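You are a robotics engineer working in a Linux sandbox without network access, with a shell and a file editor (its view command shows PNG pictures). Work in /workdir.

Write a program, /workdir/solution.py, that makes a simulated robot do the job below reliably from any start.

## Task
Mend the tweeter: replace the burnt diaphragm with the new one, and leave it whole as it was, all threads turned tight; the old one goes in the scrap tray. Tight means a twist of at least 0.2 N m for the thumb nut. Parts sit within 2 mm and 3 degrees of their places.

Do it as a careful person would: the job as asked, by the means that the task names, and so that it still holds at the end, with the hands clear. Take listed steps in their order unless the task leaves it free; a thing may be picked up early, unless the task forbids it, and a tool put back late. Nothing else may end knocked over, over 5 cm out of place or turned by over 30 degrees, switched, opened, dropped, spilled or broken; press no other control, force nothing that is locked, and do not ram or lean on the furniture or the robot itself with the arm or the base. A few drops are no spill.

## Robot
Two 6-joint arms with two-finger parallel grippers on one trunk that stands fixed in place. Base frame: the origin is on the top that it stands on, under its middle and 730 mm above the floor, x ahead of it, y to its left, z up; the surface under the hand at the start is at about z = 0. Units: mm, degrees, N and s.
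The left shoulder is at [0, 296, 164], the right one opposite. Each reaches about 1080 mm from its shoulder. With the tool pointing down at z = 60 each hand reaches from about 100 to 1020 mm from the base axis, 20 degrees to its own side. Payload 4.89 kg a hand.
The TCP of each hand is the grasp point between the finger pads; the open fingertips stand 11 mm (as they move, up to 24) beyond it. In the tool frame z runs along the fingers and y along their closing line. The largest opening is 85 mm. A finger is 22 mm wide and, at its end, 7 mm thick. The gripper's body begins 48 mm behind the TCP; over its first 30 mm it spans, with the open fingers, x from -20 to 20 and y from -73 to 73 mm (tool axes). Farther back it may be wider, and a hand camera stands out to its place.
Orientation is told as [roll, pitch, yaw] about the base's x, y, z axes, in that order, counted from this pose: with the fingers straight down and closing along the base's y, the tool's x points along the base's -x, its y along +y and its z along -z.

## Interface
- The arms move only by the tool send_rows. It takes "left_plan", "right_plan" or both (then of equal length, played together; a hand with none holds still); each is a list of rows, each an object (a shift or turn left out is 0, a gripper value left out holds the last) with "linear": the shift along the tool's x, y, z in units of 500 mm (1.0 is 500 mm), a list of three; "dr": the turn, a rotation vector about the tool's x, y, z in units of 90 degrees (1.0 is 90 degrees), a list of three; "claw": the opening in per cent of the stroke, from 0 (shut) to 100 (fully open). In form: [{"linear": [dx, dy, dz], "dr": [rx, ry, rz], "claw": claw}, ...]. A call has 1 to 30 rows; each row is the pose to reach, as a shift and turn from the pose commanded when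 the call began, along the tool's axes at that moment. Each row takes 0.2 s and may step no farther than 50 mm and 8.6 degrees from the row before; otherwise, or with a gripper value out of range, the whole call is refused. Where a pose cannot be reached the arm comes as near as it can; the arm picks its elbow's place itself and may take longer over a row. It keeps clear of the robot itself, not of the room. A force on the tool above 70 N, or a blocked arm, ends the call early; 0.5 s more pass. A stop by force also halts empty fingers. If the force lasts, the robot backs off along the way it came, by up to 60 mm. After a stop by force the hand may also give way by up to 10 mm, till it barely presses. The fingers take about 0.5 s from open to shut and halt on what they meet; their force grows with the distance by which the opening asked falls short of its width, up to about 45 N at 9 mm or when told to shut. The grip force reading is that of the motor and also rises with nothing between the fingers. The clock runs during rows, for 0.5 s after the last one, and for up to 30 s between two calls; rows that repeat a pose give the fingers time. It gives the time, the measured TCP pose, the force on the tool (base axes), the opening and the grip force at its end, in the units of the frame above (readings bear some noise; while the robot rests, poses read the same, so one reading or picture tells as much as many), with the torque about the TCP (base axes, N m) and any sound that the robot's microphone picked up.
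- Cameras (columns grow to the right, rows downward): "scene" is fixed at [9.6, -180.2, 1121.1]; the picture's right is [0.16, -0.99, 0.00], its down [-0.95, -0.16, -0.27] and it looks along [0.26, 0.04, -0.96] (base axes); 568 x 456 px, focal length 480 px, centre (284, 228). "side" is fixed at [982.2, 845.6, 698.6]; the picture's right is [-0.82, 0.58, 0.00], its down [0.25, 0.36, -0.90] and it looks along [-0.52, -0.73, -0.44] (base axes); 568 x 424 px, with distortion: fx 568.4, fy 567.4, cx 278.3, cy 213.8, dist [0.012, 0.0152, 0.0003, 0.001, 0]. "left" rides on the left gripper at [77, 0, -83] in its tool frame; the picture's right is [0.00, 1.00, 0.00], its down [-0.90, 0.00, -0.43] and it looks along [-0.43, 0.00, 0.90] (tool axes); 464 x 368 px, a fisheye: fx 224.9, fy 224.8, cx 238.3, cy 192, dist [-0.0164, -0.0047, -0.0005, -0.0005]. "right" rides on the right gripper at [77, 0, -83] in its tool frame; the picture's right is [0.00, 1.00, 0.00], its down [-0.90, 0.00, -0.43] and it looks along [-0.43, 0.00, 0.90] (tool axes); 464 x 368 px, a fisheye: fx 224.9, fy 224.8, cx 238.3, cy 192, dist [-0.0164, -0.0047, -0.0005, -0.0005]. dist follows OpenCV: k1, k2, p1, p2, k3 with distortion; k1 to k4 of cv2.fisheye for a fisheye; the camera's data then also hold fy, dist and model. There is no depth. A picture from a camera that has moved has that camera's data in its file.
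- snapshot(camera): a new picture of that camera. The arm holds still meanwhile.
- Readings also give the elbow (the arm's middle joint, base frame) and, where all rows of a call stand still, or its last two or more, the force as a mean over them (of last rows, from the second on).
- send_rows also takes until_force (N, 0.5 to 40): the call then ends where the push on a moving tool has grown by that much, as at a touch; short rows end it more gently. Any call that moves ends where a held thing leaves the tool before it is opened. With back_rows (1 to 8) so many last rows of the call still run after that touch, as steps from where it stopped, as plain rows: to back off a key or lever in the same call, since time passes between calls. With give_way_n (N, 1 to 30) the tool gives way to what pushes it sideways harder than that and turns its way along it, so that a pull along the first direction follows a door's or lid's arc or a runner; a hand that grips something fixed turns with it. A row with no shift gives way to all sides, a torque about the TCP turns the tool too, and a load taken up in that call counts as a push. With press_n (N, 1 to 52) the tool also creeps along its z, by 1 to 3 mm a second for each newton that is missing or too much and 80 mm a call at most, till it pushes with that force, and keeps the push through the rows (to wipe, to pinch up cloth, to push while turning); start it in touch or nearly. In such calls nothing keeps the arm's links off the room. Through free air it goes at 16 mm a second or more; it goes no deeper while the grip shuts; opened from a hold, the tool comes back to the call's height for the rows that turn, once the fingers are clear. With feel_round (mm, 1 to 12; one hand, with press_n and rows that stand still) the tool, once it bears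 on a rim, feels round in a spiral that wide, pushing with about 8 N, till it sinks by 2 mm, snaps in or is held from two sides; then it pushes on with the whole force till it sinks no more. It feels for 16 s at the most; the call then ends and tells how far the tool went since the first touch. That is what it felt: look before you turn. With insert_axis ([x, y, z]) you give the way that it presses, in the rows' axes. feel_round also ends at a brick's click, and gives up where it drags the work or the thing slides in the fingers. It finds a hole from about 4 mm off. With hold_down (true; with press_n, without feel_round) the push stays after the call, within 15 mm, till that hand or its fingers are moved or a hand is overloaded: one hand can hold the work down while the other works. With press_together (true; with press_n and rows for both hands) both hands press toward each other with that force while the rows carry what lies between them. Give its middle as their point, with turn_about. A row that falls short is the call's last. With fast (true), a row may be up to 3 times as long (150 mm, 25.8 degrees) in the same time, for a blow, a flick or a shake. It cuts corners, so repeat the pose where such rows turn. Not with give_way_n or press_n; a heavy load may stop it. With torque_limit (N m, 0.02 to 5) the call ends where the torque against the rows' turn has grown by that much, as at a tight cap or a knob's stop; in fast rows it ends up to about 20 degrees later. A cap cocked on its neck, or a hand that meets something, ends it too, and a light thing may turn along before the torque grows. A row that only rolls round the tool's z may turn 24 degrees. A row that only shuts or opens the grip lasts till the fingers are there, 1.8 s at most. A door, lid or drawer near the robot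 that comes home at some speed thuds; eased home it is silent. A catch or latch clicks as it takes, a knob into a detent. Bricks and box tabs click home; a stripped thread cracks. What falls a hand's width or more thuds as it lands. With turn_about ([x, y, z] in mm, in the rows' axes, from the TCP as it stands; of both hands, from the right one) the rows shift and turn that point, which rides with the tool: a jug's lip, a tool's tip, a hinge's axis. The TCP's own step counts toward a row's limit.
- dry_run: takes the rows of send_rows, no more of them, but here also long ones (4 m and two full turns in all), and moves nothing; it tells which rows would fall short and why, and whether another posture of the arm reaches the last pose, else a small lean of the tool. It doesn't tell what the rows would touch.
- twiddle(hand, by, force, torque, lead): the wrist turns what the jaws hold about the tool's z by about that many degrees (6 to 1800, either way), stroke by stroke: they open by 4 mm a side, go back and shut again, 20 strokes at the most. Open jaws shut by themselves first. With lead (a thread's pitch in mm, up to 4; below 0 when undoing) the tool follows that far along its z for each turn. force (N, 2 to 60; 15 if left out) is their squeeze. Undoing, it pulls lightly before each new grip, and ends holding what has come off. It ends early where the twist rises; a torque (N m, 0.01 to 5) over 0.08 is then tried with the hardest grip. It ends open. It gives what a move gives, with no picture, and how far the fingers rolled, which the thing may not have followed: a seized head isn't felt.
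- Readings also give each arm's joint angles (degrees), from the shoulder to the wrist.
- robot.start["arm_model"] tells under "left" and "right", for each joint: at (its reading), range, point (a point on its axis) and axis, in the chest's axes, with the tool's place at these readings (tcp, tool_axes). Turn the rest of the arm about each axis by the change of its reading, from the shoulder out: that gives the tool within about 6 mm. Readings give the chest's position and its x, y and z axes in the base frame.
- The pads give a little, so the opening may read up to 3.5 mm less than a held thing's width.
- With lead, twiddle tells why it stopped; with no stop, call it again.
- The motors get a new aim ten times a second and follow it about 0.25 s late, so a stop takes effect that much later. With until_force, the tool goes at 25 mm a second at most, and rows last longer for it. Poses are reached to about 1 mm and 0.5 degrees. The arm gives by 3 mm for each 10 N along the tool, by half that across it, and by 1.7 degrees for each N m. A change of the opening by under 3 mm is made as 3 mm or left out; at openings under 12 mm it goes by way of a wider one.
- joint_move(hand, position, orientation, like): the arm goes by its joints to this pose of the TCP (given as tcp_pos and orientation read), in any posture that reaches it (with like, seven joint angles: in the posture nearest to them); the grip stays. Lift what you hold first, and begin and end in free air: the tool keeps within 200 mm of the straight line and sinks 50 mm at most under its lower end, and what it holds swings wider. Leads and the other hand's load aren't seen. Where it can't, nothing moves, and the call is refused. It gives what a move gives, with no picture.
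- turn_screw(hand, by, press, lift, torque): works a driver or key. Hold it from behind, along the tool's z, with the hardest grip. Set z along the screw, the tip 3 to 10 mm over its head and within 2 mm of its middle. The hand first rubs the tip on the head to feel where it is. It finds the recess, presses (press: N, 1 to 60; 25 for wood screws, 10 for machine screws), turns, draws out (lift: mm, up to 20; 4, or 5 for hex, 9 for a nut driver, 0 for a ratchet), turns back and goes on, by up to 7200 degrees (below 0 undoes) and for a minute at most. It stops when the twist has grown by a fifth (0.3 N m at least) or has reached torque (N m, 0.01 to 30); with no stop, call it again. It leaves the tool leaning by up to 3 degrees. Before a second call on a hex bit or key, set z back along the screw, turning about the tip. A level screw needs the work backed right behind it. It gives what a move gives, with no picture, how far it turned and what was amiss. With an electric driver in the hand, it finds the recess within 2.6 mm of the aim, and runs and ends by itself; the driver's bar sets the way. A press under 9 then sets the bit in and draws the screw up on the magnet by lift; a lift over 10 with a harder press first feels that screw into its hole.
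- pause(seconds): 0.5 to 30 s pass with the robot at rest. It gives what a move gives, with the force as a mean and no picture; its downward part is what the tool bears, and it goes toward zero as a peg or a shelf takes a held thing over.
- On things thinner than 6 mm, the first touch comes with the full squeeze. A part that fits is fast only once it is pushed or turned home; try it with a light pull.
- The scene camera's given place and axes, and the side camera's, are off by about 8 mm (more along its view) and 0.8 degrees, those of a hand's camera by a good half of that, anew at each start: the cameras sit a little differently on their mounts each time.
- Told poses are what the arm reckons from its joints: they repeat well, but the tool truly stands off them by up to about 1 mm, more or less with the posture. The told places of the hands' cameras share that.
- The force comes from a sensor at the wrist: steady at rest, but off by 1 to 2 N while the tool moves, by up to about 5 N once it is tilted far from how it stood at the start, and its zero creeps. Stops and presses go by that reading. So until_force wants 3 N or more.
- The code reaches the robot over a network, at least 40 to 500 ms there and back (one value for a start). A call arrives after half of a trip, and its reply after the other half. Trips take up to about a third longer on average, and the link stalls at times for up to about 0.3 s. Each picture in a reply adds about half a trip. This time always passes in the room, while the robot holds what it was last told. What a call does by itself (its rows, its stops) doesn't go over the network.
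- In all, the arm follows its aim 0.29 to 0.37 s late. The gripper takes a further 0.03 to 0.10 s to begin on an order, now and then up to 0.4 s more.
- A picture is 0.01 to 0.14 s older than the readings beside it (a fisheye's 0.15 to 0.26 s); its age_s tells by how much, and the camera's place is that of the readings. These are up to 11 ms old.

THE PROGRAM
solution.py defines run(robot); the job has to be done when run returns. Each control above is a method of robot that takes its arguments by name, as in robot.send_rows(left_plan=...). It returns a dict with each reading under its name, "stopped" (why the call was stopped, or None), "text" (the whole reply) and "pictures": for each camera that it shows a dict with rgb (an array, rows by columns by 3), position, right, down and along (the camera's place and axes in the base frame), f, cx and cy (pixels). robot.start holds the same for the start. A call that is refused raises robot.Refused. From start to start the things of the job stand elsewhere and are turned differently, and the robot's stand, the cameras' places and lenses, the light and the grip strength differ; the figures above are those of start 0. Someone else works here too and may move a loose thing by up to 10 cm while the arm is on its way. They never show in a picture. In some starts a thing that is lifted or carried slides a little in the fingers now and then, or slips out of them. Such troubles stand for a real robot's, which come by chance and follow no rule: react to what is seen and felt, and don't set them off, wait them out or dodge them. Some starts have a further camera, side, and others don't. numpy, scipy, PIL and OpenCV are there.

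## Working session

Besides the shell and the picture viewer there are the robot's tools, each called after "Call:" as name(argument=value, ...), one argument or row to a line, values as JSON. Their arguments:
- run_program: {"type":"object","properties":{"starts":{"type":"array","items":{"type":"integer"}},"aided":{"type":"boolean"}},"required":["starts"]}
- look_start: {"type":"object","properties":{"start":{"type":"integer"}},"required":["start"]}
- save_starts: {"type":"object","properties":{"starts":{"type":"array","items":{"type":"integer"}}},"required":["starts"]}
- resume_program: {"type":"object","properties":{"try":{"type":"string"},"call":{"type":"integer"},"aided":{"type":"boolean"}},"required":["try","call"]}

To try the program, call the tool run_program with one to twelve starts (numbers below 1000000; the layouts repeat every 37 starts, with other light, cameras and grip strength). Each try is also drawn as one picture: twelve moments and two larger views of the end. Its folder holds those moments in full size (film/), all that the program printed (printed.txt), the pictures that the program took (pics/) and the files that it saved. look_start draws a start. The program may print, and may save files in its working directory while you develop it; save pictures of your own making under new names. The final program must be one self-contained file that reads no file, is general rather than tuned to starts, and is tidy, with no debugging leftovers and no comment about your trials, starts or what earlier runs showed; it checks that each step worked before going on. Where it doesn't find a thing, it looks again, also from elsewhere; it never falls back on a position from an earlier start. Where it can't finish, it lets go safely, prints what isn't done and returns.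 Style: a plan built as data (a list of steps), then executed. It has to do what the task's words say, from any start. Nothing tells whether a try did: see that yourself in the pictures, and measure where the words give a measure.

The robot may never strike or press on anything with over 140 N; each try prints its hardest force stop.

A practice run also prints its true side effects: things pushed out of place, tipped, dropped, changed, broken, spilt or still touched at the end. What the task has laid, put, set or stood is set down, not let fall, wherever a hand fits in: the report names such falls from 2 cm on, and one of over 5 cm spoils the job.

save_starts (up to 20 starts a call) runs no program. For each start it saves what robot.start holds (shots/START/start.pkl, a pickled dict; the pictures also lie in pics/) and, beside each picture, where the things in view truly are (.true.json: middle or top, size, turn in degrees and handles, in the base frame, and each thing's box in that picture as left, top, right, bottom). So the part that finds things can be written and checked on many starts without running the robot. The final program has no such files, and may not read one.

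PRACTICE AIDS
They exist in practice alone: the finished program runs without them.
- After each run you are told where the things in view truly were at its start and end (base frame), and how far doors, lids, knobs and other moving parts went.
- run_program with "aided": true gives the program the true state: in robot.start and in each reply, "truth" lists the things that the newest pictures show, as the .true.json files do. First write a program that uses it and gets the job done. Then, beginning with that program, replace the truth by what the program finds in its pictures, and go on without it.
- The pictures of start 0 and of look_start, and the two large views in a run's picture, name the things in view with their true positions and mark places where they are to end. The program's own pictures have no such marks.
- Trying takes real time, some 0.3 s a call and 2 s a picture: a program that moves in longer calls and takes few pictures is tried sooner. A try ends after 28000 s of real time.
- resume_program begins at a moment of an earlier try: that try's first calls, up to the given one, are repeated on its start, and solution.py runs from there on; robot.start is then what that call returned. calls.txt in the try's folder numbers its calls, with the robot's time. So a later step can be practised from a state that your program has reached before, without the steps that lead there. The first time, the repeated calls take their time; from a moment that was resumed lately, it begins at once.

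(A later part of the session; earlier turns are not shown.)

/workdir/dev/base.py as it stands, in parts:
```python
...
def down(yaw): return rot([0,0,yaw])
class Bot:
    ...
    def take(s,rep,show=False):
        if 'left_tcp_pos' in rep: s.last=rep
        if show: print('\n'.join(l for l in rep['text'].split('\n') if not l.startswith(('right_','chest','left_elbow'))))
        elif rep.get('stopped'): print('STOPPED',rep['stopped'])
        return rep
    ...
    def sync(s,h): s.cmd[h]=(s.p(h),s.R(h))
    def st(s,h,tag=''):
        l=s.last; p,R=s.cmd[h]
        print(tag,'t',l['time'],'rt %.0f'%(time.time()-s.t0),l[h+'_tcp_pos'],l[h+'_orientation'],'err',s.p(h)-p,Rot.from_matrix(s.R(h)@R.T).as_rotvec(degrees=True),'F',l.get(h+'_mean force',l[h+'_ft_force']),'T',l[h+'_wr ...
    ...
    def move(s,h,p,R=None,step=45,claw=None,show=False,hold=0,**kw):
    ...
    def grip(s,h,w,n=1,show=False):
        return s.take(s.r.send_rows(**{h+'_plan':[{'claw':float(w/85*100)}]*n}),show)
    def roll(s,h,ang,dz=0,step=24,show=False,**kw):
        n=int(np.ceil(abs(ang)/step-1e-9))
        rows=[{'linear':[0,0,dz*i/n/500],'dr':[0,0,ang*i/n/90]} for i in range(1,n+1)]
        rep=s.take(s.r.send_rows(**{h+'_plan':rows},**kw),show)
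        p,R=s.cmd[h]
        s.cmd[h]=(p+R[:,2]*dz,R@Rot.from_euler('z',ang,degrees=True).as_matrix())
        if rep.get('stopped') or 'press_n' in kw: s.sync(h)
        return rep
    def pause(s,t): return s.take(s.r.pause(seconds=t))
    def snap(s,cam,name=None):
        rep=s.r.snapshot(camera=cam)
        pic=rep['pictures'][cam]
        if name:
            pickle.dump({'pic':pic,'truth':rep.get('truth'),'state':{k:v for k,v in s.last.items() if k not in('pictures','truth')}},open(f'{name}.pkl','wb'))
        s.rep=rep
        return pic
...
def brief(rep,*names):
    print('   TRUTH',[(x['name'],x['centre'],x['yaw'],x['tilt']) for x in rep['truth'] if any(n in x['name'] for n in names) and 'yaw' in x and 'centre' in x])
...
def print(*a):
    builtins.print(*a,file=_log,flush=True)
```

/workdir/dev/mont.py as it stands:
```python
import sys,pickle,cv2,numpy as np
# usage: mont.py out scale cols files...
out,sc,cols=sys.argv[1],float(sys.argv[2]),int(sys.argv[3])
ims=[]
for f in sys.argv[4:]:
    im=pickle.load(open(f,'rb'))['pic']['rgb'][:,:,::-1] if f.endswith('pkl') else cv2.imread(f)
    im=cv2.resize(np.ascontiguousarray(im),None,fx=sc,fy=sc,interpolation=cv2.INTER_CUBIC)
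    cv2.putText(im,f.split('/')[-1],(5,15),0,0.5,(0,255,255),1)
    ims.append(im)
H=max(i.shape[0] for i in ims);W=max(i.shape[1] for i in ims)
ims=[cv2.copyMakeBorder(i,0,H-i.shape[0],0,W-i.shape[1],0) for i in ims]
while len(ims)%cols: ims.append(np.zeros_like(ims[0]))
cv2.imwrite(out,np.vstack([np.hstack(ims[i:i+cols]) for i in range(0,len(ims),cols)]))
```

View /workdir/v/a.png

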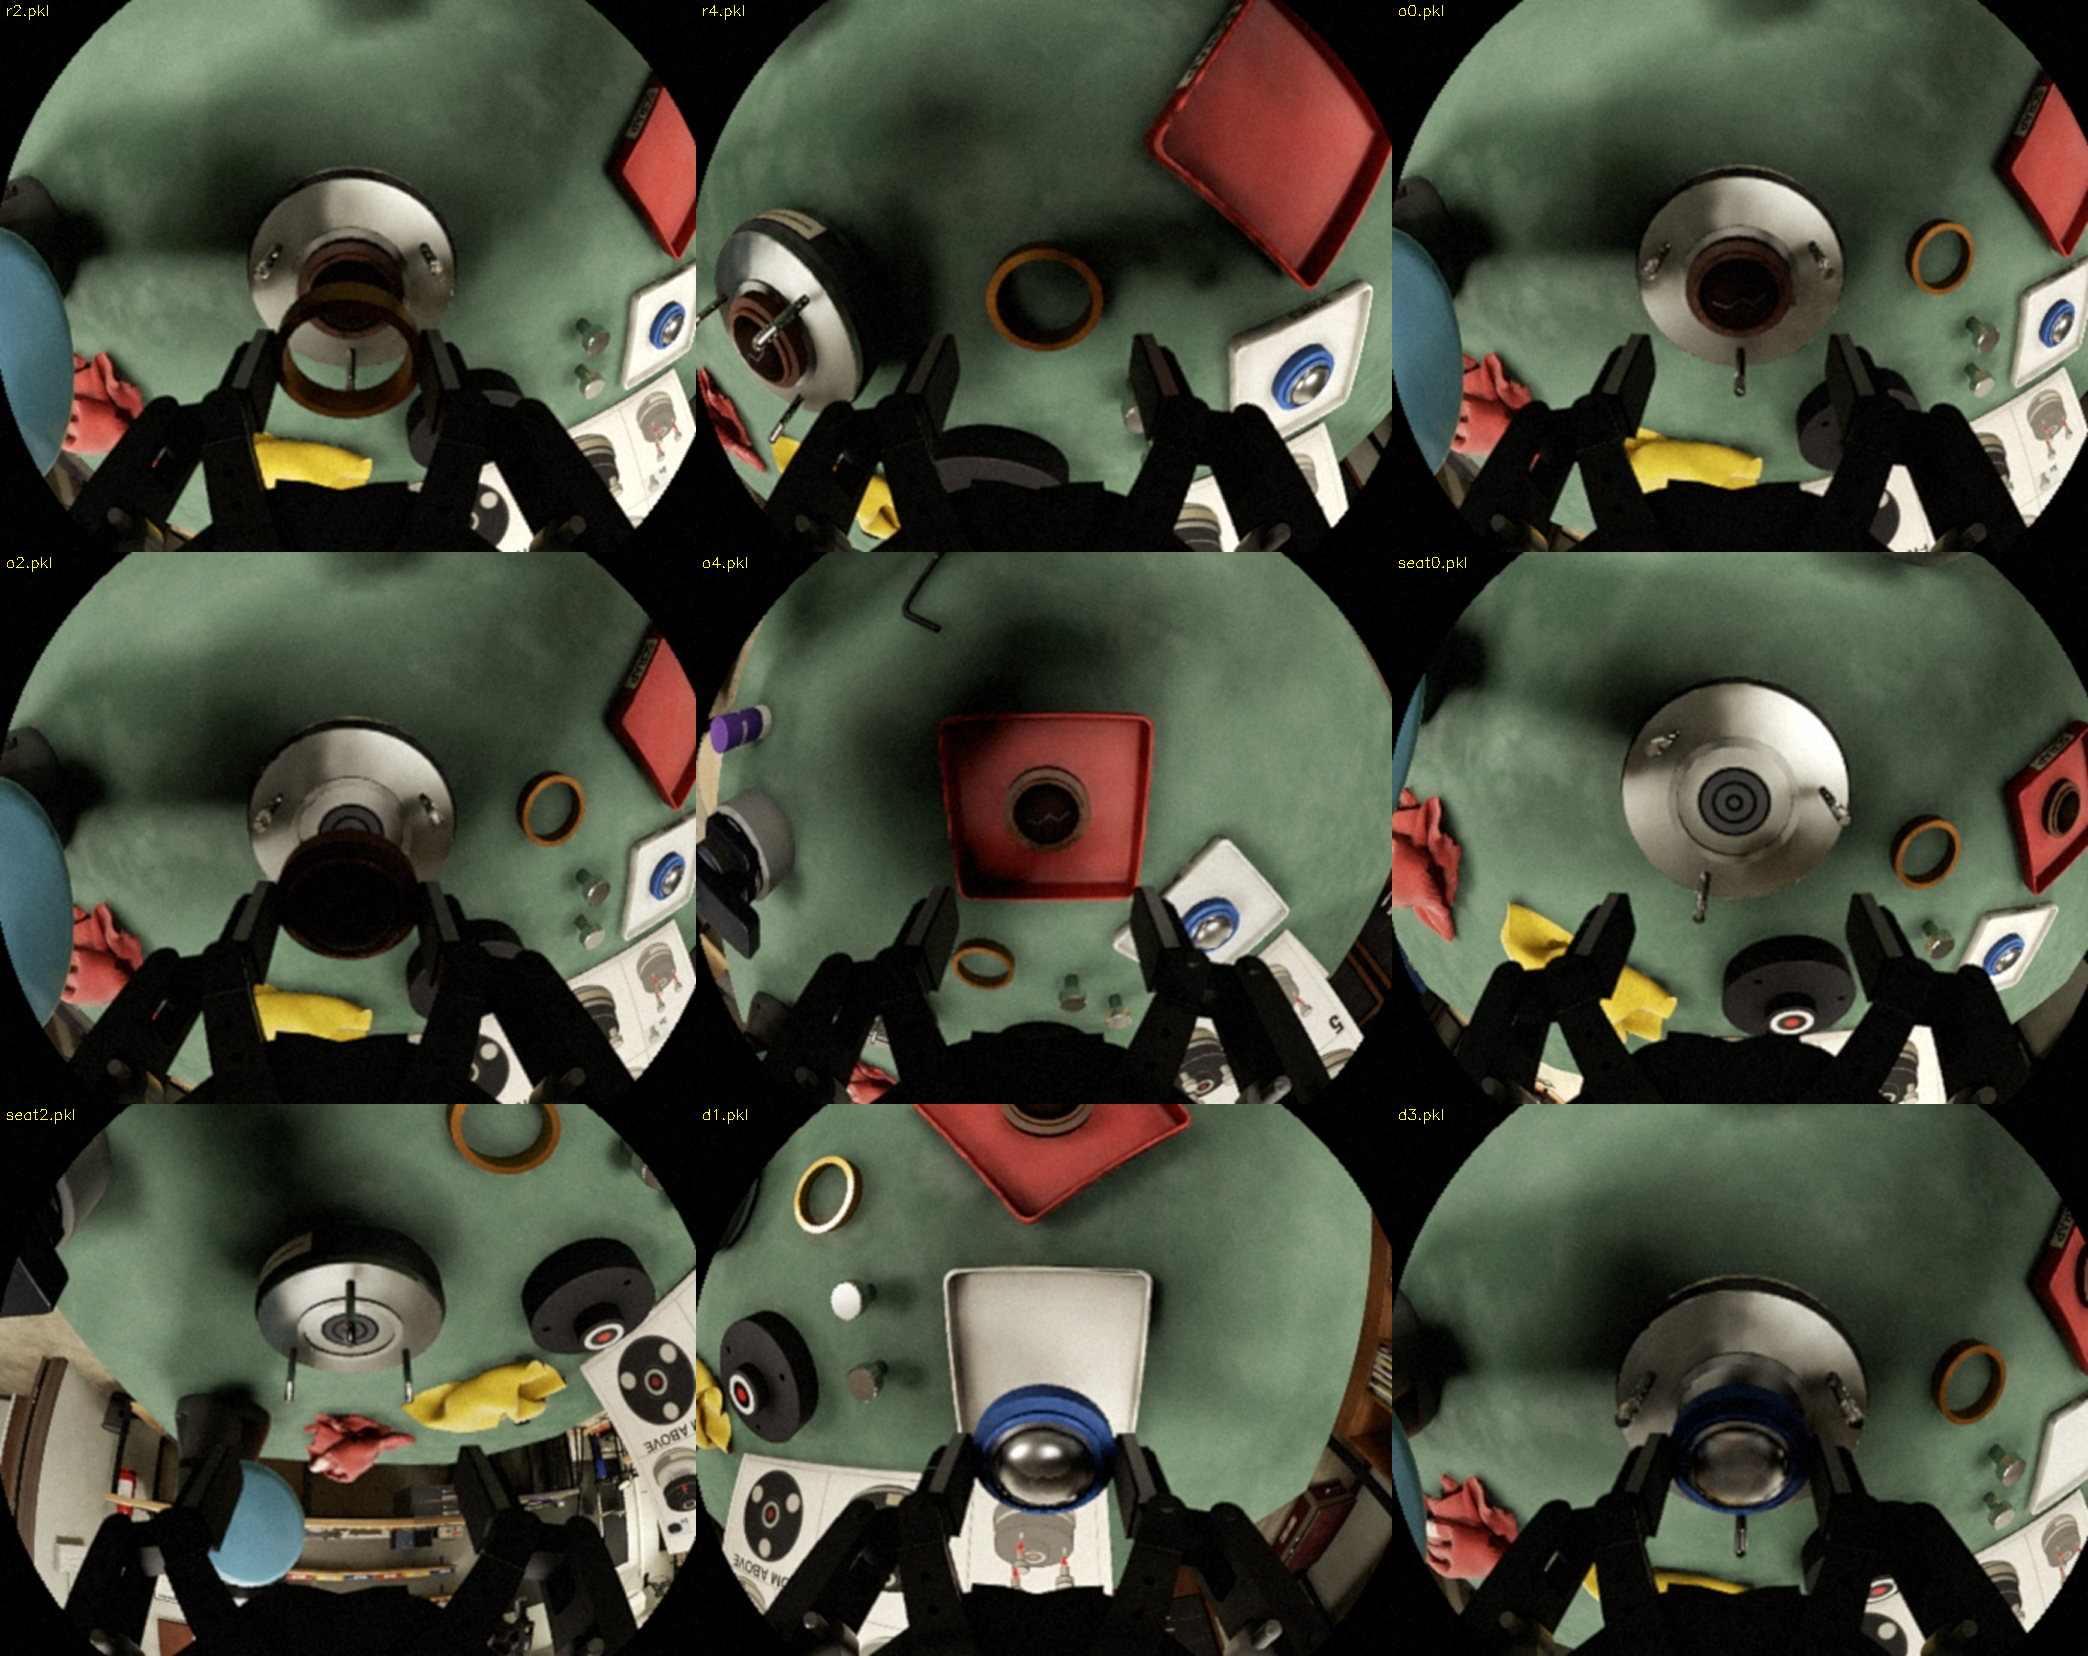

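```bash
cd /workdir; cat > dev/e8.py <<'E'
def probe(b,h,c,R,z0,z1,offs,tag,*names):
    for o in offs:
        o=np.array(o,float)
        RR=R if len(o)==2 else Rot.from_euler('z',o[2],degrees=True).as_matrix()@R
        b.move(h,[*(c+o[:2]),z0],RR)
        b.move(h,[*(c+o[:2]),z1],RR,step=3,until_force=4); b.st(h,f'{tag} {o}')
        b.move(h,[*(c+o[:2]),z0],RR)
def run(robot):
    b=Bot(robot)
    h='left'
    c=np.array([207.3,-113.0]); Y=down(-21)
    probe(b,h,c-[1.2,0],Y,82,69,[(0,0),(1,0),(-1,0),(2,0),(-2,0),(0,1),(0,-1),(0,2),(0,-2),(3,0),(-3,0)],'dia')
    b.move(h,[*(c-[1.2,0]),82]); b.move(h,[*(c-[1.2,0]),69],step=3,until_force=4); b.st(h,'set'); b.grip(h,70); b.move(h,[*c,130]); b.snap(h,'dseat'); brief(b.rep,'diaph','magnet')
    b.move(h,[259.5,30,130],Y); b.move(h,[259.5,30,22]); b.grip(h,52); b.move(h,[259.5,30,130]); b.move(h,[*c,130]); b.move(h,[*c,100]); b.snap(h,'rh'); brief(b.rep,'clamp','magnet')
    probe(b,h,c,Y,96,78,[(0,0),(1,0),(-1,0),(2,0),(-2,0),(0,1),(0,-1),(0,2),(0,-2),(3,0),(-3,0)],'ring')
    b.move(h,[*c,96]); b.move(h,[*c,78],step=3,until_force=4); b.st(h,'set'); b.grip(h,70); b.move(h,[*c,130]); b.snap(h,'rseat'); brief(b.rep,'diaph','magnet','clamp')
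    b.move(h,[*c,170]); b.move(h,[399,-70,170],down(-22)); b.snap(h,'cov_t0'); b.move(h,[399,-70,100]); b.snap(h,'cov_t1'); b.move(h,[399,-70,57],claw=60); b.grip(h,0); b.st(h,'cover grip'); b.move(h,[399,-70,170]); b.snap(h,'cov_h0'); b.move(h,[*c,170],Y); b.snap(h,'cov_h1');  b.move(h,[*c,122],Y,step=8,until_force=5);b.st(h,'above'); b.snap(h,'cov_h2'); brief(b.rep,'cover','magnet','clamp')
    probe(b,h,c,Y,120,101,[(0,0),(1,0),(-1,0),(2,0),(-2,0),(0,1),(0,-1),(0,2),(0,-2),(0,0,1.5),(0,0,-1.5),(0,0,3),(0,0,-3)],'cover')
    b.move(h,[*c,120],Y); b.move(h,[*c,101],step=3,until_force=4); b.st(h,'set'); b.grip(h,60); b.move(h,[*c,170]); b.snap(h,'cseat'); brief(b.rep,'diaph','magnet','cover')
    n=np.array([339.9,60.3]); b.move(h,[*n,170],down(-37),claw=40); b.move(h,[*n,80]); b.snap(h,'nut_t'); b.move(h,[*n,44]); b.grip(h,20); b.move(h,[*n,170])
    s=c+46*np.array([np.cos(np.radians(-21)),np.sin(np.radians(-21))])
    b.move(h,[*s,170],down(-100)); b.move(h,[*s,140]); b.snap(h,'nut_h'); brief(b.rep,'nut','magnet')
    probe(b,h,s,down(-100),137,124,[(0,0),(1,0),(-1,0),(2,0),(-2,0),(0,1),(0,-1),(0,2),(0,-2),(3,0),(-3,0),(4,0),(-4,0)],'nut')
    b.move(h,[*s,137]); b.snap(h,'nut_h2'); brief(b.rep,'nut','magnet')
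E
cat dev/base.py dev/e8.py > solution.py; tail -1 runs/009_start0/calls.txt
```

```text
229 363.4 s snapshot
```

Call:
resume_program(
  try="009_start0",
  call=229,
  aided=true,
)

```text
start 0: the program ran to its end; ended at 587 s after 190 calls; force stops 0; side effects: wh nut0 is still touched; picture: runs/010_start0/film.png
truly, at the start (base frame, mm): tweeter magnet middle [210.0, -111.0, 45.0], turned -108.0 degrees; diaphragm middle [395.0, 188.0, 15.0], turned -91.0 degrees; back cover middle [210.0, -111.0, 73.0], turned -108.0 degrees; thumb nut middle [253.0, -126.0, 96.0], turned -108.0 degrees; thumb nut middle [200.0, -66.0, 96.0], turned -108.0 degrees; thumb nut middle [175.0, -142.0, 96.0], turned -108.0 degrees; scrap top [216.0, 189.0, 4.0], turned -53.0 degrees; tweeter leaflet middle [594.0, 27.0, 133.0], turned -89.0 degrees; white spares tray middle [395.0, 188.0, 8.0], turned -91.0 degrees; duster middle [411.0, -269.0, 17.0], its own corners [[500.0, -216.0, 1.0], [453.0, -267.0, 1.0], [425.0, -354.0, 2.0], [423.0, -280.0, 47.0]], 30% lying open; red band t-shirt middle [268.0, -488.0, 27.0], its own corners (two of the hem, then the upper outer ends) [[188.0, -450.0, 2.0], [296.0, -590.0, 2.0], [317.0, -529.0, 25.0], [260.0, -394.0, 1.0]], the middle of its top edge [347.0, -509.0, 2.0], 21% lying open
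truly, at the end (base frame, mm): tweeter magnet middle [208.0, -113.0, 45.0], turned -111.0 degrees; diaphragm middle [208.0, -112.0, 59.0], turned -112.0 degrees; clamp ring middle [208.0, -113.0, 67.0], turned -112.0 degrees; back cover middle [208.0, -113.0, 73.0], turned -111.0 degrees; thumb nut middle [250.0, -131.0, 110.0], turned 135.0 degrees; thumb nut middle [399.0, 60.0, 17.0], turned -169.0 degrees; thumb nut middle [484.0, -302.0, 17.0], turned 80.0 degrees; burnt diaphragm middle [216.0, 189.0, 15.0], turned -143.0 degrees; scrap top [216.0, 189.0, 4.0], turned -53.0 degrees; duster middle [411.0, -269.0, 17.0], its own corners [[502.0, -215.0, 1.0], [447.0, -264.0, 1.0], [425.0, -354.0, 2.0], [422.0, -280.0, 49.0]], 30% lying open; scrap tray middle [216.0, 189.0, 12.0], turned -53.0 degrees; white spares tray middle [395.0, 188.0, 8.0], turned -91.0 degrees; tweeter leaflet middle [594.0, 27.0, 133.0], turned -89.0 degrees; red band t-shirt middle [268.0, -488.0, 27.0], its own corners (two of the hem, then the upper outer ends) [[188.0, -450.0, 2.0], [296.0, -590.0, 2.0], [317.0, -529.0, 25.0], [260.0, -394.0, 1.0]], the middle of its top edge [347.0, -509.0, 2.0], 21% lying open; string wax stick middle [-35.0, 110.0, 28.0], turned 163.0 degrees
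```

```bash
cd /workdir; R=runs/010_start0; grep -v STOPPED $R/log.txt | sed -E 's/ t [0-9.]+ rt [0-9]+//; s/err.*F /F /; s/ w .*J6 [-0-9.]+//; s/stopped in row.*/STOP/' | cut -c1-400; python3 dev/mont.py v/a.png 1.5 3 $R/{dseat,rseat,cov_t1,cov_h0,cov_h1,cov_h2,nut_t,nut_h,nut_h2}.pkl
```

```text
dia [0. 0.] [206.3, -112.7, 75.3] [0.2, 0.1, -20.8] F [1.1, 0.3, -0.5] T [0.07, -0.05, 0.04] STOP
dia [1. 0.] [206.6, -113.2, 75.8] [-0.3, -0.1, -21.3] F [0.1, 0.0, 0.0] T [0.03, -0.04, 0.05] STOP
dia [-1.  0.] [205.4, -113.3, 76.3] [0.2, 0.1, -20.8] F [0.6, 0.6, -0.2] T [-0.09, -0.02, 0.04] STOP
dia [2. 0.] [207.8, -112.9, 75.2] [-0.2, -0.1, -21.3] F [-0.2, -0.7, 0.5] T [0.0, 0.02, 0.04] STOP
dia [-2.  0.] [205.1, -113.5, 76.1] [0.2, 0.1, -20.9] F [0.2, 0.2, 0.5] T [-0.06, 0.03, 0.03] STOP
dia [0. 1.] [206.3, -112.1, 73.8] [-0.2, -0.1, -20.9] F [1.0, -0.5, 0.0] T [-0.01, 0.01, 0.02] STOP
dia [ 0. -1.] [205.7, -113.4, 75.8] [0.2, 0.1, -20.8] F [0.9, 0.5, 0.5] T [-0.03, 0.0, 0.05] STOP
dia [0. 2.] [205.3, -111.2, 75.8] [-0.2, -0.2, -21.3] F [-0.2, 0.0, 0.2] T [-0.06, -0.05, 0.02] STOP
dia [ 0. -2.] [206.1, -114.9, 76.4] [0.2, 0.1, -20.8] F [0.0, 0.1, 0.1] T [-0.04, 0.01, 0.03] STOP
dia [3. 0.] [209.1, -112.9, 75.8] [-0.2, -0.1, -21.3] F [0.3, -0.2, 0.0] T [-0.02, 0.04, 0.02] STOP
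dia [-3.  0.] [203.3, -113.3, 76.0] [0.2, 0.1, -20.8] F [0.2, -0.1, 0.9] T [-0.07, -0.02, 0.05] STOP
set [206.2, -112.7, 73.4] [-0.2, -0.1, -20.8] F [-0.2, -0.4, 0.7] T [0.02, -0.04, 0.06] STOP
   TRUTH [('tweeter magnet', [207.0, -113.0, 45.0], -111.0, 0), ('diaphragm', [207.0, -113.0, 59.0], -112.0, 0), ('burnt diaphragm', [216.0, 189.0, 15.0], -143.0, 0)]
   TRUTH [('tweeter magnet', [207.0, -113.0, 45.0], -111.0, 0), ('clamp ring', [207.0, -113.0, 84.0], -111.0, 0)]
ring [0. 0.] [207.4, -113.3, 84.6] [0.0, 0.2, -21.4] F [0.3, 0.2, -0.3] T [-0.08, 0.01, 0.02] STOP
ring [1. 0.] [208.6, -113.0, 82.1] [0.0, 0.2, -20.9] F [0.2, -0.7, 1.5] T [-0.03, 0.0, 0.04] STOP
ring [-1.  0.] [206.1, -113.1, 84.1] [0.3, -0.2, -20.9] F [0.0, 0.1, -0.3] T [-0.04, -0.02, 0.05] STOP
ring [2. 0.] [209.1, -113.2, 83.4] [-0.4, 0.0, -20.8] F [0.4, -0.2, 1.1] T [-0.07, 0.0, 0.04] STOP
ring [-2.  0.] [205.3, -112.9, 83.7] [0.2, -0.3, -21.3] F [0.6, -0.1, 1.3] T [-0.09, 0.0, 0.04] STOP
ring [0. 1.] [206.8, -111.5, 84.0] [0.0, 0.2, -20.8] F [0.0, 0.1, 0.3] T [-0.06, -0.03, 0.03] STOP
ring [ 0. -1.] [208.1, -114.0, 84.5] [-0.1, 0.1, -21.4] F [0.0, 0.4, 0.0] T [-0.1, -0.03, 0.03] STOP
ring [0. 2.] [207.0, -111.8, 83.2] [-0.3, 0.0, -20.9] F [-0.1, -0.1, 0.1] T [-0.05, -0.02, 0.04] STOP
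ring [ 0. -2.] [207.5, -114.3, 83.5] [0.5, -0.1, -20.9] F [-0.2, 0.3, -0.1] T [-0.08, -0.05, 0.05] STOP
ring [3. 0.] [209.5, -113.3, 83.0] [-0.2, 0.0, -20.9] F [-0.2, -0.2, 0.1] T [0.0, -0.03, 0.03] STOP
ring [-3.  0.] [204.6, -112.8, 82.7] [0.2, 0.2, -20.9] F [0.3, -0.1, 0.4] T [-0.04, 0.0, 0.03] STOP
set [207.5, -113.2, 80.1] [-0.3, 0.0, -21.4] F [0.1, -0.1, 1.3] T [-0.06, 0.03, 0.02] STOP
   TRUTH [('tweeter magnet', [207.0, -113.0, 45.0], -111.0, 0), ('diaphragm', [207.0, -113.0, 59.0], -112.0, 0), ('clamp ring', [207.0, -113.0, 67.0], -111.0, 0), ('burnt diaphragm', [216.0, 189.0, 15.0], -143.0, 0)]
cover grip [398.8, -68.4, 57.9] [0.3, -0.2, -21.9] F [0.07, 0.07, 0.26] T [-0.13, 0.01, 0.0]  
above [206.9, -112.8, 122.1] [0.2, 0.1, -20.8] F [-0.3, 0.2, -1.0] T [-0.06, -0.04, 0.0]  
   TRUTH [('tweeter magnet', [207.0, -113.0, 45.0], -111.0, 0), ('clamp ring', [207.0, -113.0, 67.0], -111.0, 0), ('back cover', [207.0, -113.0, 89.0], -111.0, 0)]
cover [0. 0.] [206.7, -112.9, 106.7] [0.2, 0.1, -20.8] F [0.1, 0.1, -1.1] T [-0.06, 0.02, 0.03] STOP
cover [1. 0.] [208.0, -112.2, 110.2] [-0.2, -0.1, -20.9] F [-0.9, 0.1, -2.3] T [-0.07, -0.04, -0.06] STOP
cover [-1.  0.] [206.9, -113.5, 106.1] [0.2, -0.3, -21.0] F [0.0, 0.1, 0.5] T [-0.02, 0.02, 0.0] STOP
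cover [2. 0.] [208.4, -112.8, 116.6] [-0.1, 0.4, -21.0] F [-2.8, 0.6, -2.4] T [-0.03, 0.15, -0.01] STOP
cover [-2.  0.] [206.4, -113.0, 106.5] [0.0, -0.2, -21.0] F [-0.3, 0.4, -1.2] T [-0.09, -0.05, 0.05] STOP
cover [0. 1.] [207.1, -112.1, 106.5] [0.0, -0.2, -21.0] F [-0.1, -0.3, -1.3] T [0.0, -0.03, 0.05] STOP
cover [ 0. -1.] [207.1, -113.5, 110.5] [0.0, -0.2, -21.0] F [0.0, 0.3, -2.2] T [-0.01, 0.01, 0.0] STOP
cover [0. 2.] [207.2, -112.0, 106.7] [0.2, 0.5, -21.1] F [-0.2, -0.7, -1.3] T [-0.02, -0.04, -0.01] STOP
cover [ 0. -2.] [207.4, -113.7, 106.5] [0.0, -0.1, -21.1] F [-0.4, 0.3, -0.9] T [-0.02, -0.02, 0.03] STOP
cover [0.  0.  1.5] [207.1, -113.2, 119.0] [0.0, 0.1, -19.8] F [-0.1, -0.2, -1.8] T [0.0, 0.0, -0.01] STOP
cover [ 0.   0.  -1.5] [207.4, -113.1, 106.5] [-0.1, -0.2, -22.1] F [0.0, 0.2, -1.3] T [-0.01, 0.01, 0.09] STOP
cover [0. 0. 3.] [207.2, -113.2, 106.5] [0.1, -0.1, -18.3] F [0.2, -0.7, -1.4] T [-0.01, -0.01, 0.0] STOP
cover [ 0.  0. -3.] [207.6, -113.1, 106.3] [0.1, 0.1, -23.8] F [0.1, -0.6, -1.1] T [-0.05, -0.08, 0.21] STOP
set [207.8, -113.0, 106.5] [-0.2, -0.1, -21.1] F [0.8, -0.5, -1.2] T [-0.01, 0.02, -0.1] STOP
   TRUTH [('tweeter magnet', [208.0, -114.0, 45.0], -112.0, 0), ('diaphragm', [208.0, -113.0, 59.0], -112.0, 0), ('back cover', [208.0, -113.0, 73.0], -111.0, 0), ('burnt diaphragm', [216.0, 189.0, 15.0], -143.0, 0)]
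   TRUTH [('tweeter magnet', [208.0, -114.0, 45.0], -112.0, 0), ('thumb nut', [250.0, -131.0, 113.0], 133.0, 1), ('thumb nut', [399.0, 60.0, 17.0], -169.0, 0), ('thumb nut', [484.0, -302.0, 17.0], 80.0, 0)]
nut [0. 0.] [250.6, -129.5, 130.1] [-0.1, -0.1, -99.7] F [0.8, 0.2, -0.6] T [-0.07, -0.03, 0.02] STOP
nut [1. 0.] [251.0, -129.7, 128.8] [0.0, -0.1, -100.2] F [0.4, 0.3, 0.1] T [-0.09, 0.05, 0.03] STOP
nut [-1.  0.] [248.9, -129.3, 132.9] [0.0, 0.0, -99.7] F [0.2, -0.1, 0.7] T [-0.06, 0.02, 0.04] STOP
nut [2. 0.] [251.5, -129.7, 131.9] [-0.1, 0.0, -100.2] F [-0.7, 0.5, -0.9] T [0.02, 0.06, 0.01] STOP
nut [-2.  0.] [249.6, -129.6, 132.8] [0.0, 0.0, -100.2] F [0.5, -0.4, 0.5] T [0.02, 0.06, 0.04] STOP
nut [0. 1.] [250.7, -128.4, 129.7] [0.1, -0.1, -99.6] F [0.0, -0.2, 0.0] T [-0.03, -0.12, 0.05] STOP
nut [ 0. -1.] [249.7, -130.3, 132.9] [-0.1, 0.4, -100.2] F [0.6, -0.3, 0.8] T [-0.02, 0.06, 0.02] STOP
nut [0. 2.] [250.7, -127.4, 131.1] [0.2, -0.1, -100.1] F [0.0, 0.0, -0.4] T [-0.03, -0.03, 0.02] STOP
nut [ 0. -2.] [249.5, -131.6, 132.9] [0.1, -0.1, -100.2] F [0.2, 0.2, 0.5] T [-0.04, 0.01, 0.02] STOP
nut [3. 0.] [253.5, -129.2, 132.9] [0.0, -0.1, -99.7] F [0.4, -0.2, 0.2] T [-0.02, 0.04, 0.03] STOP
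nut [-3.  0.] [247.1, -129.4, 132.9] [-0.1, 0.4, -100.2] F [0.2, 0.1, 0.9] T [-0.07, 0.04, 0.03] STOP
nut [4. 0.] [253.6, -129.8, 132.7] [0.1, -0.1, -99.7] F [0.4, -0.1, 0.3] T [-0.04, 0.07, 0.04] STOP
nut [-4.  0.] [247.2, -129.9, 132.8] [-0.3, -0.2, -100.0] F [0.6, 0.1, 0.9] T [-0.02, 0.08, 0.03] STOP
   TRUTH [('tweeter magnet', [208.0, -113.0, 45.0], -111.0, 0), ('thumb nut', [250.0, -131.0, 110.0], 135.0, 1), ('thumb nut', [399.0, 60.0, 17.0], -169.0, 0), ('thumb nut', [484.0, -302.0, 17.0], 80.0, 0)]
```

View /workdir/v/a.png

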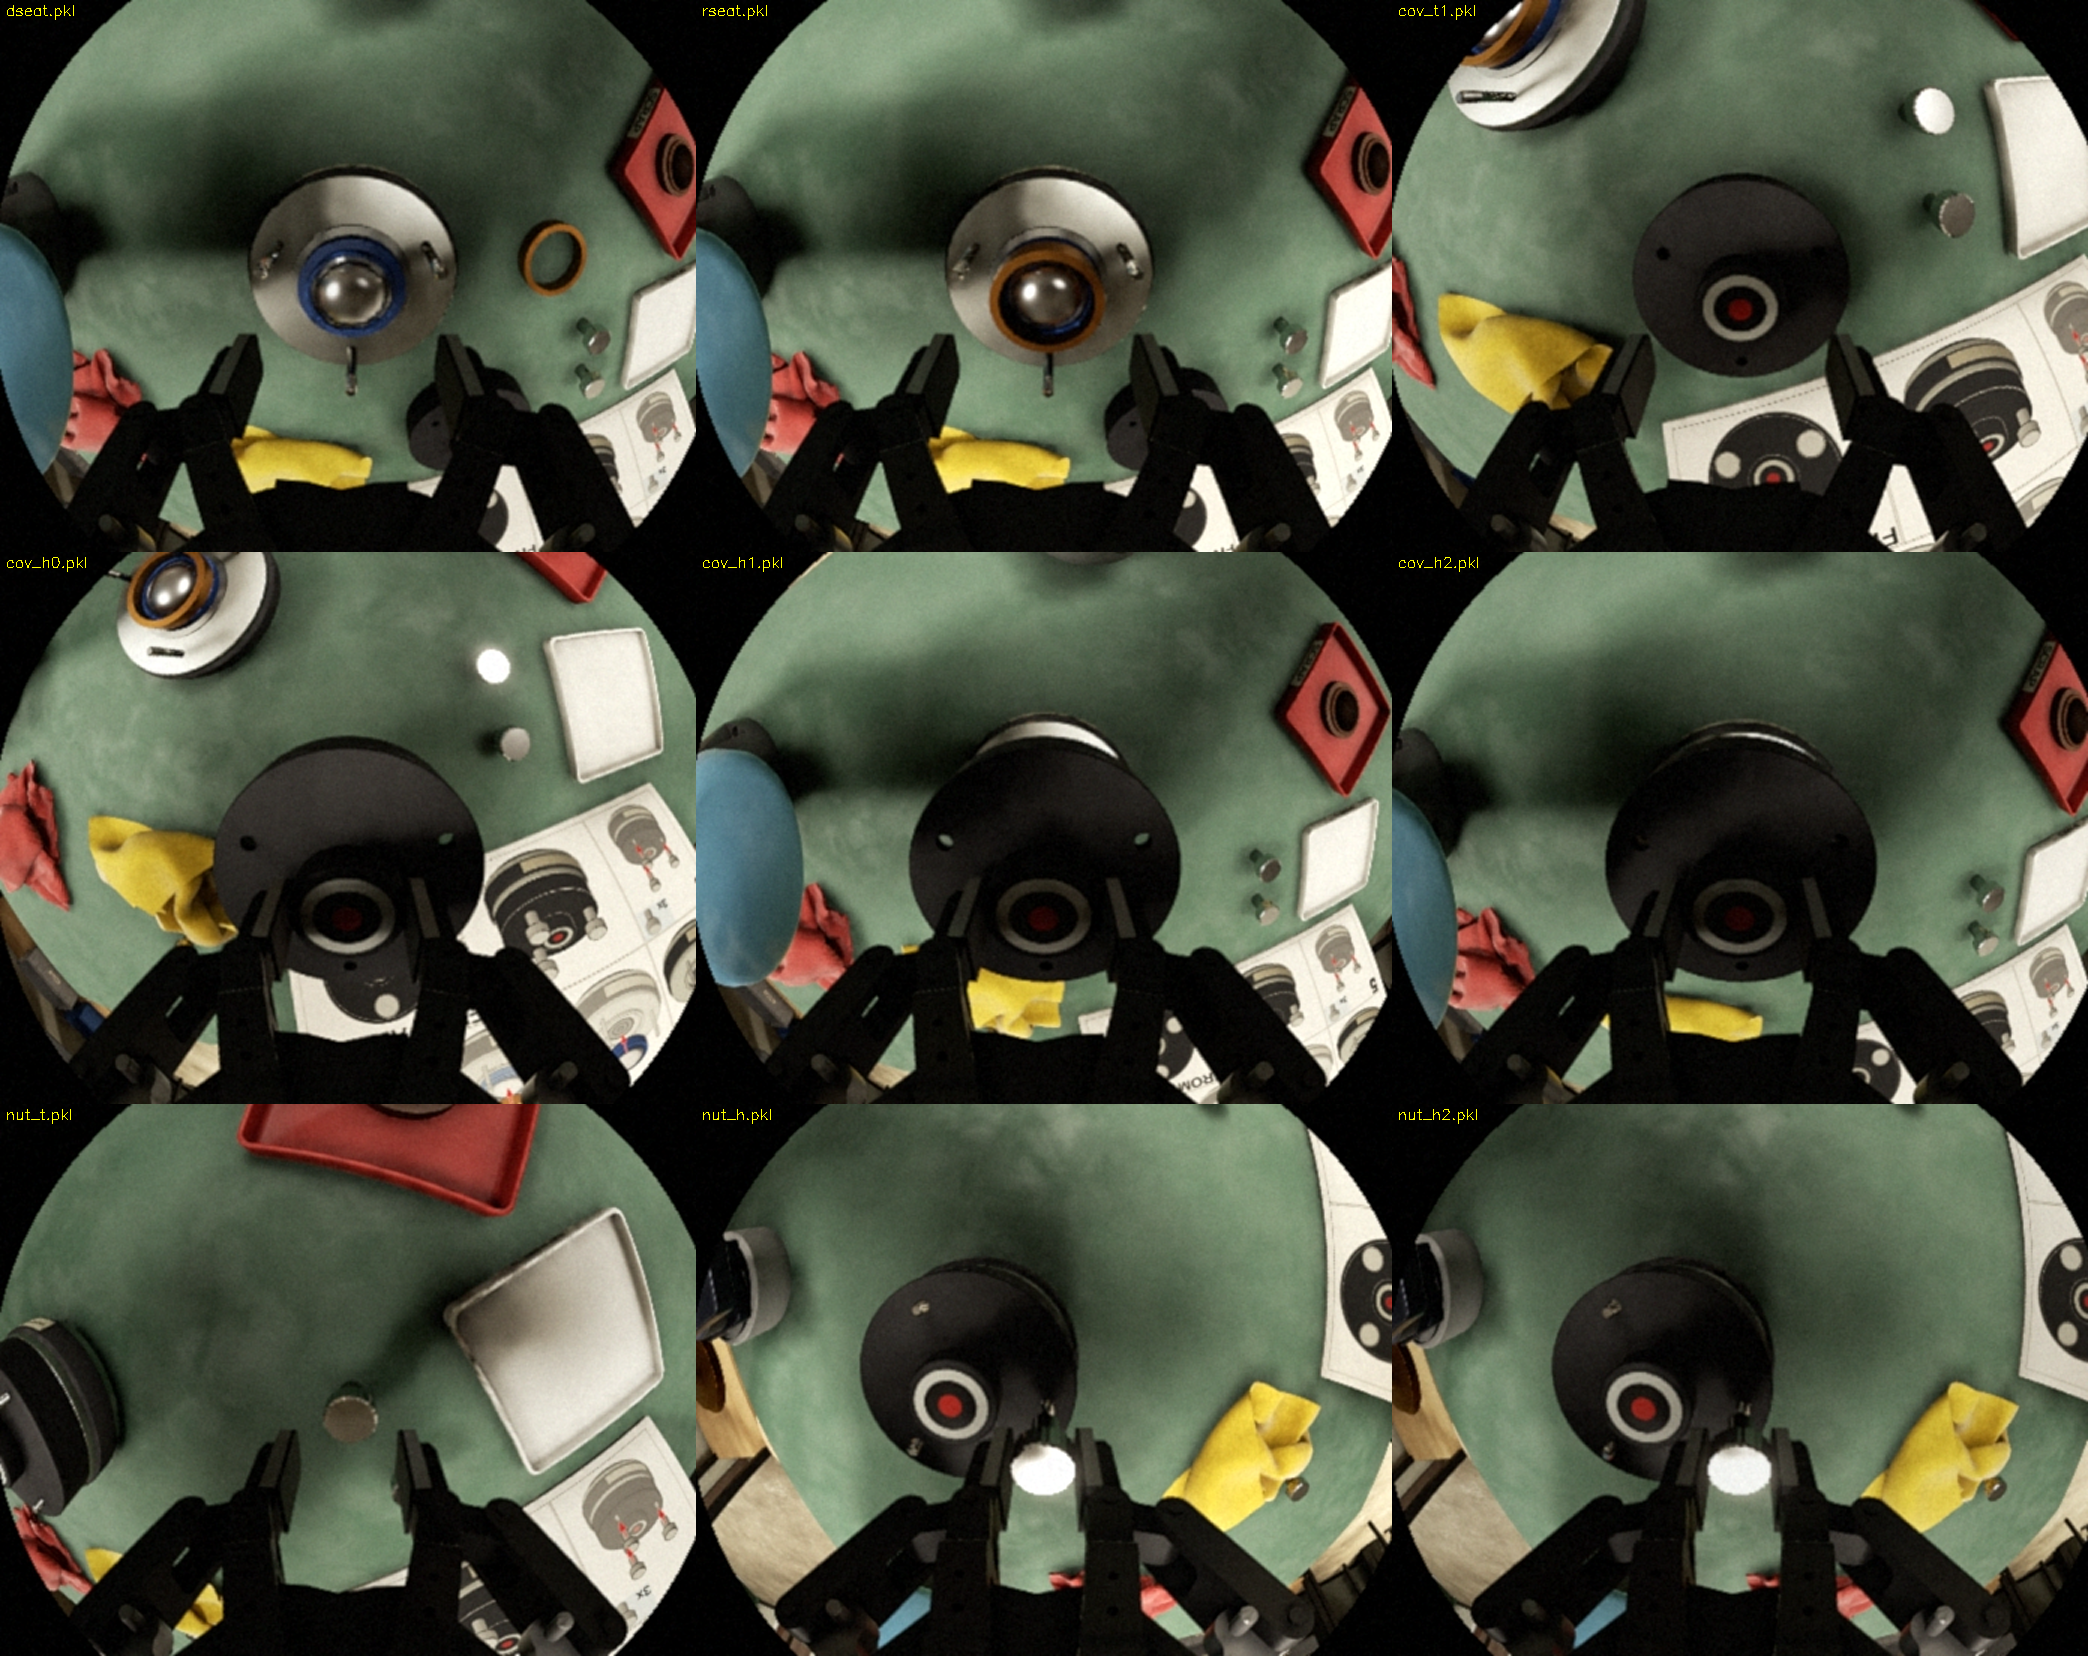

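```bash
cd /workdir; cat > dev/e9.py <<'E'
def feel(b,h,c,R,z0,z1,offs,tag,wide=4,press=8):
    for i,o in enumerate(offs):
        o=np.array(o,float)
        RR=R if len(o)==2 else Rot.from_euler('z',o[2],degrees=True).as_matrix()@R
        b.move(h,[*(c+o[:2]),z0],RR)
        b.move(h,[*(c+o[:2]),z1],RR,step=1,until_force=3); b.st(h,f'{tag} touch {o}')
        rep=b.take(b.r.send_rows(left_plan=[{}]*2,press_n=press,feel_round=wide)); b.sync(h); b.st(h,'   felt')
        print('      ',{k:v for k,v in rep.items() if not k.startswith(('left_','right_','chest','truth','text','pictures','time'))})
        if i<len(offs)-1:
            b.move(h,[*b.cmd[h][0][:2],z0],step=5)
def run(robot):
    b=Bot(robot)
    h='left'
    c=np.array([207.3,-113.0]); Y=down(-21)
    b.grip(h,0); b.st(h,'hard grip')
    feel(b,h,c-[1.2,0],Y,80,69,[(0,0),(2,0),(-2,1),(0,-2)],'dia')
    b.grip(h,70); b.move(h,[*c,130]); b.snap(h,'dseat'); brief(b.rep,'diaph','magnet')
    b.move(h,[259.5,30,130],Y); b.move(h,[259.5,30,22]); b.grip(h,0); b.st(h,'ring grip'); b.move(h,[259.5,30,130]); b.move(h,[*c,130]); b.move(h,[*c,100]); b.snap(h,'rh'); brief(b.rep,'clamp','magnet')
    feel(b,h,c,Y,91,78,[(0,0),(2,0),(-2,1),(0,-2),(4,0)],'ring')
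    b.grip(h,70); b.move(h,[*c,130]); b.snap(h,'rseat'); brief(b.rep,'diaph','magnet','clamp')
    b.move(h,[*c,170]); b.move(h,[399,-70,170],down(-22)); b.move(h,[399,-70,57],claw=60); b.grip(h,0); b.st(h,'cover grip'); b.move(h,[399,-70,170]); b.move(h,[*c,170],Y)
    feel(b,h,c,Y,126,101,[(0,0),(2,0),(-2,1),(0,0,1.5),(0,0,-1.5),(1,-1)],'cover')
    b.grip(h,60); b.move(h,[*c,170]); b.snap(h,'cseat'); brief(b.rep,'diaph','magnet','cover')
    n=np.array([339.9,60.3]); b.move(h,[*n,170],down(-37),claw=40); b.move(h,[*n,44]); b.grip(h,0); b.move(h,[*n,170])
    s=c+46*np.array([np.cos(np.radians(-21)),np.sin(np.radians(-21))])
    b.move(h,[*s,170],down(0)); b.roll(h,-100); b.move(h,[*s,140]); b.snap(h,'nut_h'); brief(b.rep,'nut','magnet')
    feel(b,h,s,b.cmd[h][1],137,124,[(0,0),(2,0),(-2,1),(0,-2)],'nut',3,6)
    b.snap(h); brief(b.rep,'nut','magnet')
    b.move(h,b.cmd[h][0]+[0,0,0.0],hold=2); b.st(h,'rest')
    for k in range(9):
        b.roll(h,310,dz=310/360,torque_limit=0.12); b.st(h,f'screw {k}'); st=b.last.get('stopped')
        b.snap(h); brief(b.rep,'nut','magnet')
        if st: break
        b.grip(h,34); b.roll(h,-310); b.grip(h,0); b.st(h,'regrip')
    b.grip(h,34); b.roll(h,b.last['left_joint angles'][-1]-120); b.grip(h,0); b.st(h,'regrip')
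    for k in range(12):
        b.roll(h,4,step=2); b.pause(0.5); b.st(h,f'tight {k}')
        if abs(b.last['left_wrist_torque'][2])>0.45: break
    b.snap(h); brief(b.rep,'nut','magnet')
    b.grip(h,40); b.move(h,b.cmd[h][0]+[0,0,50])
E
cat dev/base.py dev/e9.py > solution.py
```

```text
(no output)
```

Call:
resume_program(
  try="009_start0",
  call=229,
  aided=true,
)

```text
start 0: the program ran to its end; ended at 810 s after 180 calls; force stops 0; side effects: none; picture: runs/011_start0/film.png
truly, at the start (base frame, mm): tweeter magnet middle [210.0, -111.0, 45.0], turned -108.0 degrees; diaphragm middle [395.0, 188.0, 15.0], turned -91.0 degrees; back cover middle [210.0, -111.0, 73.0], turned -108.0 degrees; thumb nut middle [253.0, -126.0, 96.0], turned -108.0 degrees; thumb nut middle [200.0, -66.0, 96.0], turned -108.0 degrees; thumb nut middle [175.0, -142.0, 96.0], turned -108.0 degrees; scrap top [216.0, 189.0, 4.0], turned -53.0 degrees; tweeter leaflet middle [594.0, 27.0, 133.0], turned -89.0 degrees; white spares tray middle [395.0, 188.0, 8.0], turned -91.0 degrees; duster middle [411.0, -269.0, 17.0], its own corners [[500.0, -216.0, 1.0], [453.0, -267.0, 1.0], [425.0, -354.0, 2.0], [423.0, -280.0, 47.0]], 30% lying open; red band t-shirt middle [268.0, -488.0, 27.0], its own corners (two of the hem, then the upper outer ends) [[188.0, -450.0, 2.0], [296.0, -590.0, 2.0], [317.0, -529.0, 25.0], [260.0, -394.0, 1.0]], the middle of its top edge [347.0, -509.0, 2.0], 21% lying open
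truly, at the end (base frame, mm): tweeter magnet middle [206.0, -110.0, 45.0], turned -110.0 degrees; diaphragm middle [206.0, -110.0, 59.0], turned -83.0 degrees; clamp ring middle [206.0, -110.0, 67.0], turned -100.0 degrees; back cover middle [207.0, -110.0, 73.0], turned -109.0 degrees; thumb nut middle [249.0, -136.0, 97.0], turned 15.0 degrees; thumb nut middle [399.0, 60.0, 17.0], turned -169.0 degrees; thumb nut middle [484.0, -302.0, 17.0], turned 80.0 degrees; burnt diaphragm middle [216.0, 189.0, 15.0], turned -143.0 degrees; scrap top [216.0, 189.0, 4.0], turned -53.0 degrees; duster middle [411.0, -269.0, 17.0], its own corners [[502.0, -215.0, 1.0], [447.0, -264.0, 1.0], [425.0, -354.0, 2.0], [422.0, -280.0, 49.0]], 30% lying open; scrap tray middle [216.0, 189.0, 12.0], turned -53.0 degrees; tweeter leaflet middle [594.0, 27.0, 133.0], turned -89.0 degrees; red band t-shirt middle [268.0, -488.0, 27.0], its own corners (two of the hem, then the upper outer ends) [[188.0, -450.0, 2.0], [296.0, -590.0, 2.0], [317.0, -529.0, 25.0], [260.0, -394.0, 1.0]], the middle of its top edge [347.0, -509.0, 2.0], 21% lying open; white spares tray middle [395.0, 188.0, 8.0], turned -91.0 degrees; string wax stick middle [-35.0, 110.0, 28.0], turned 163.0 degrees
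```

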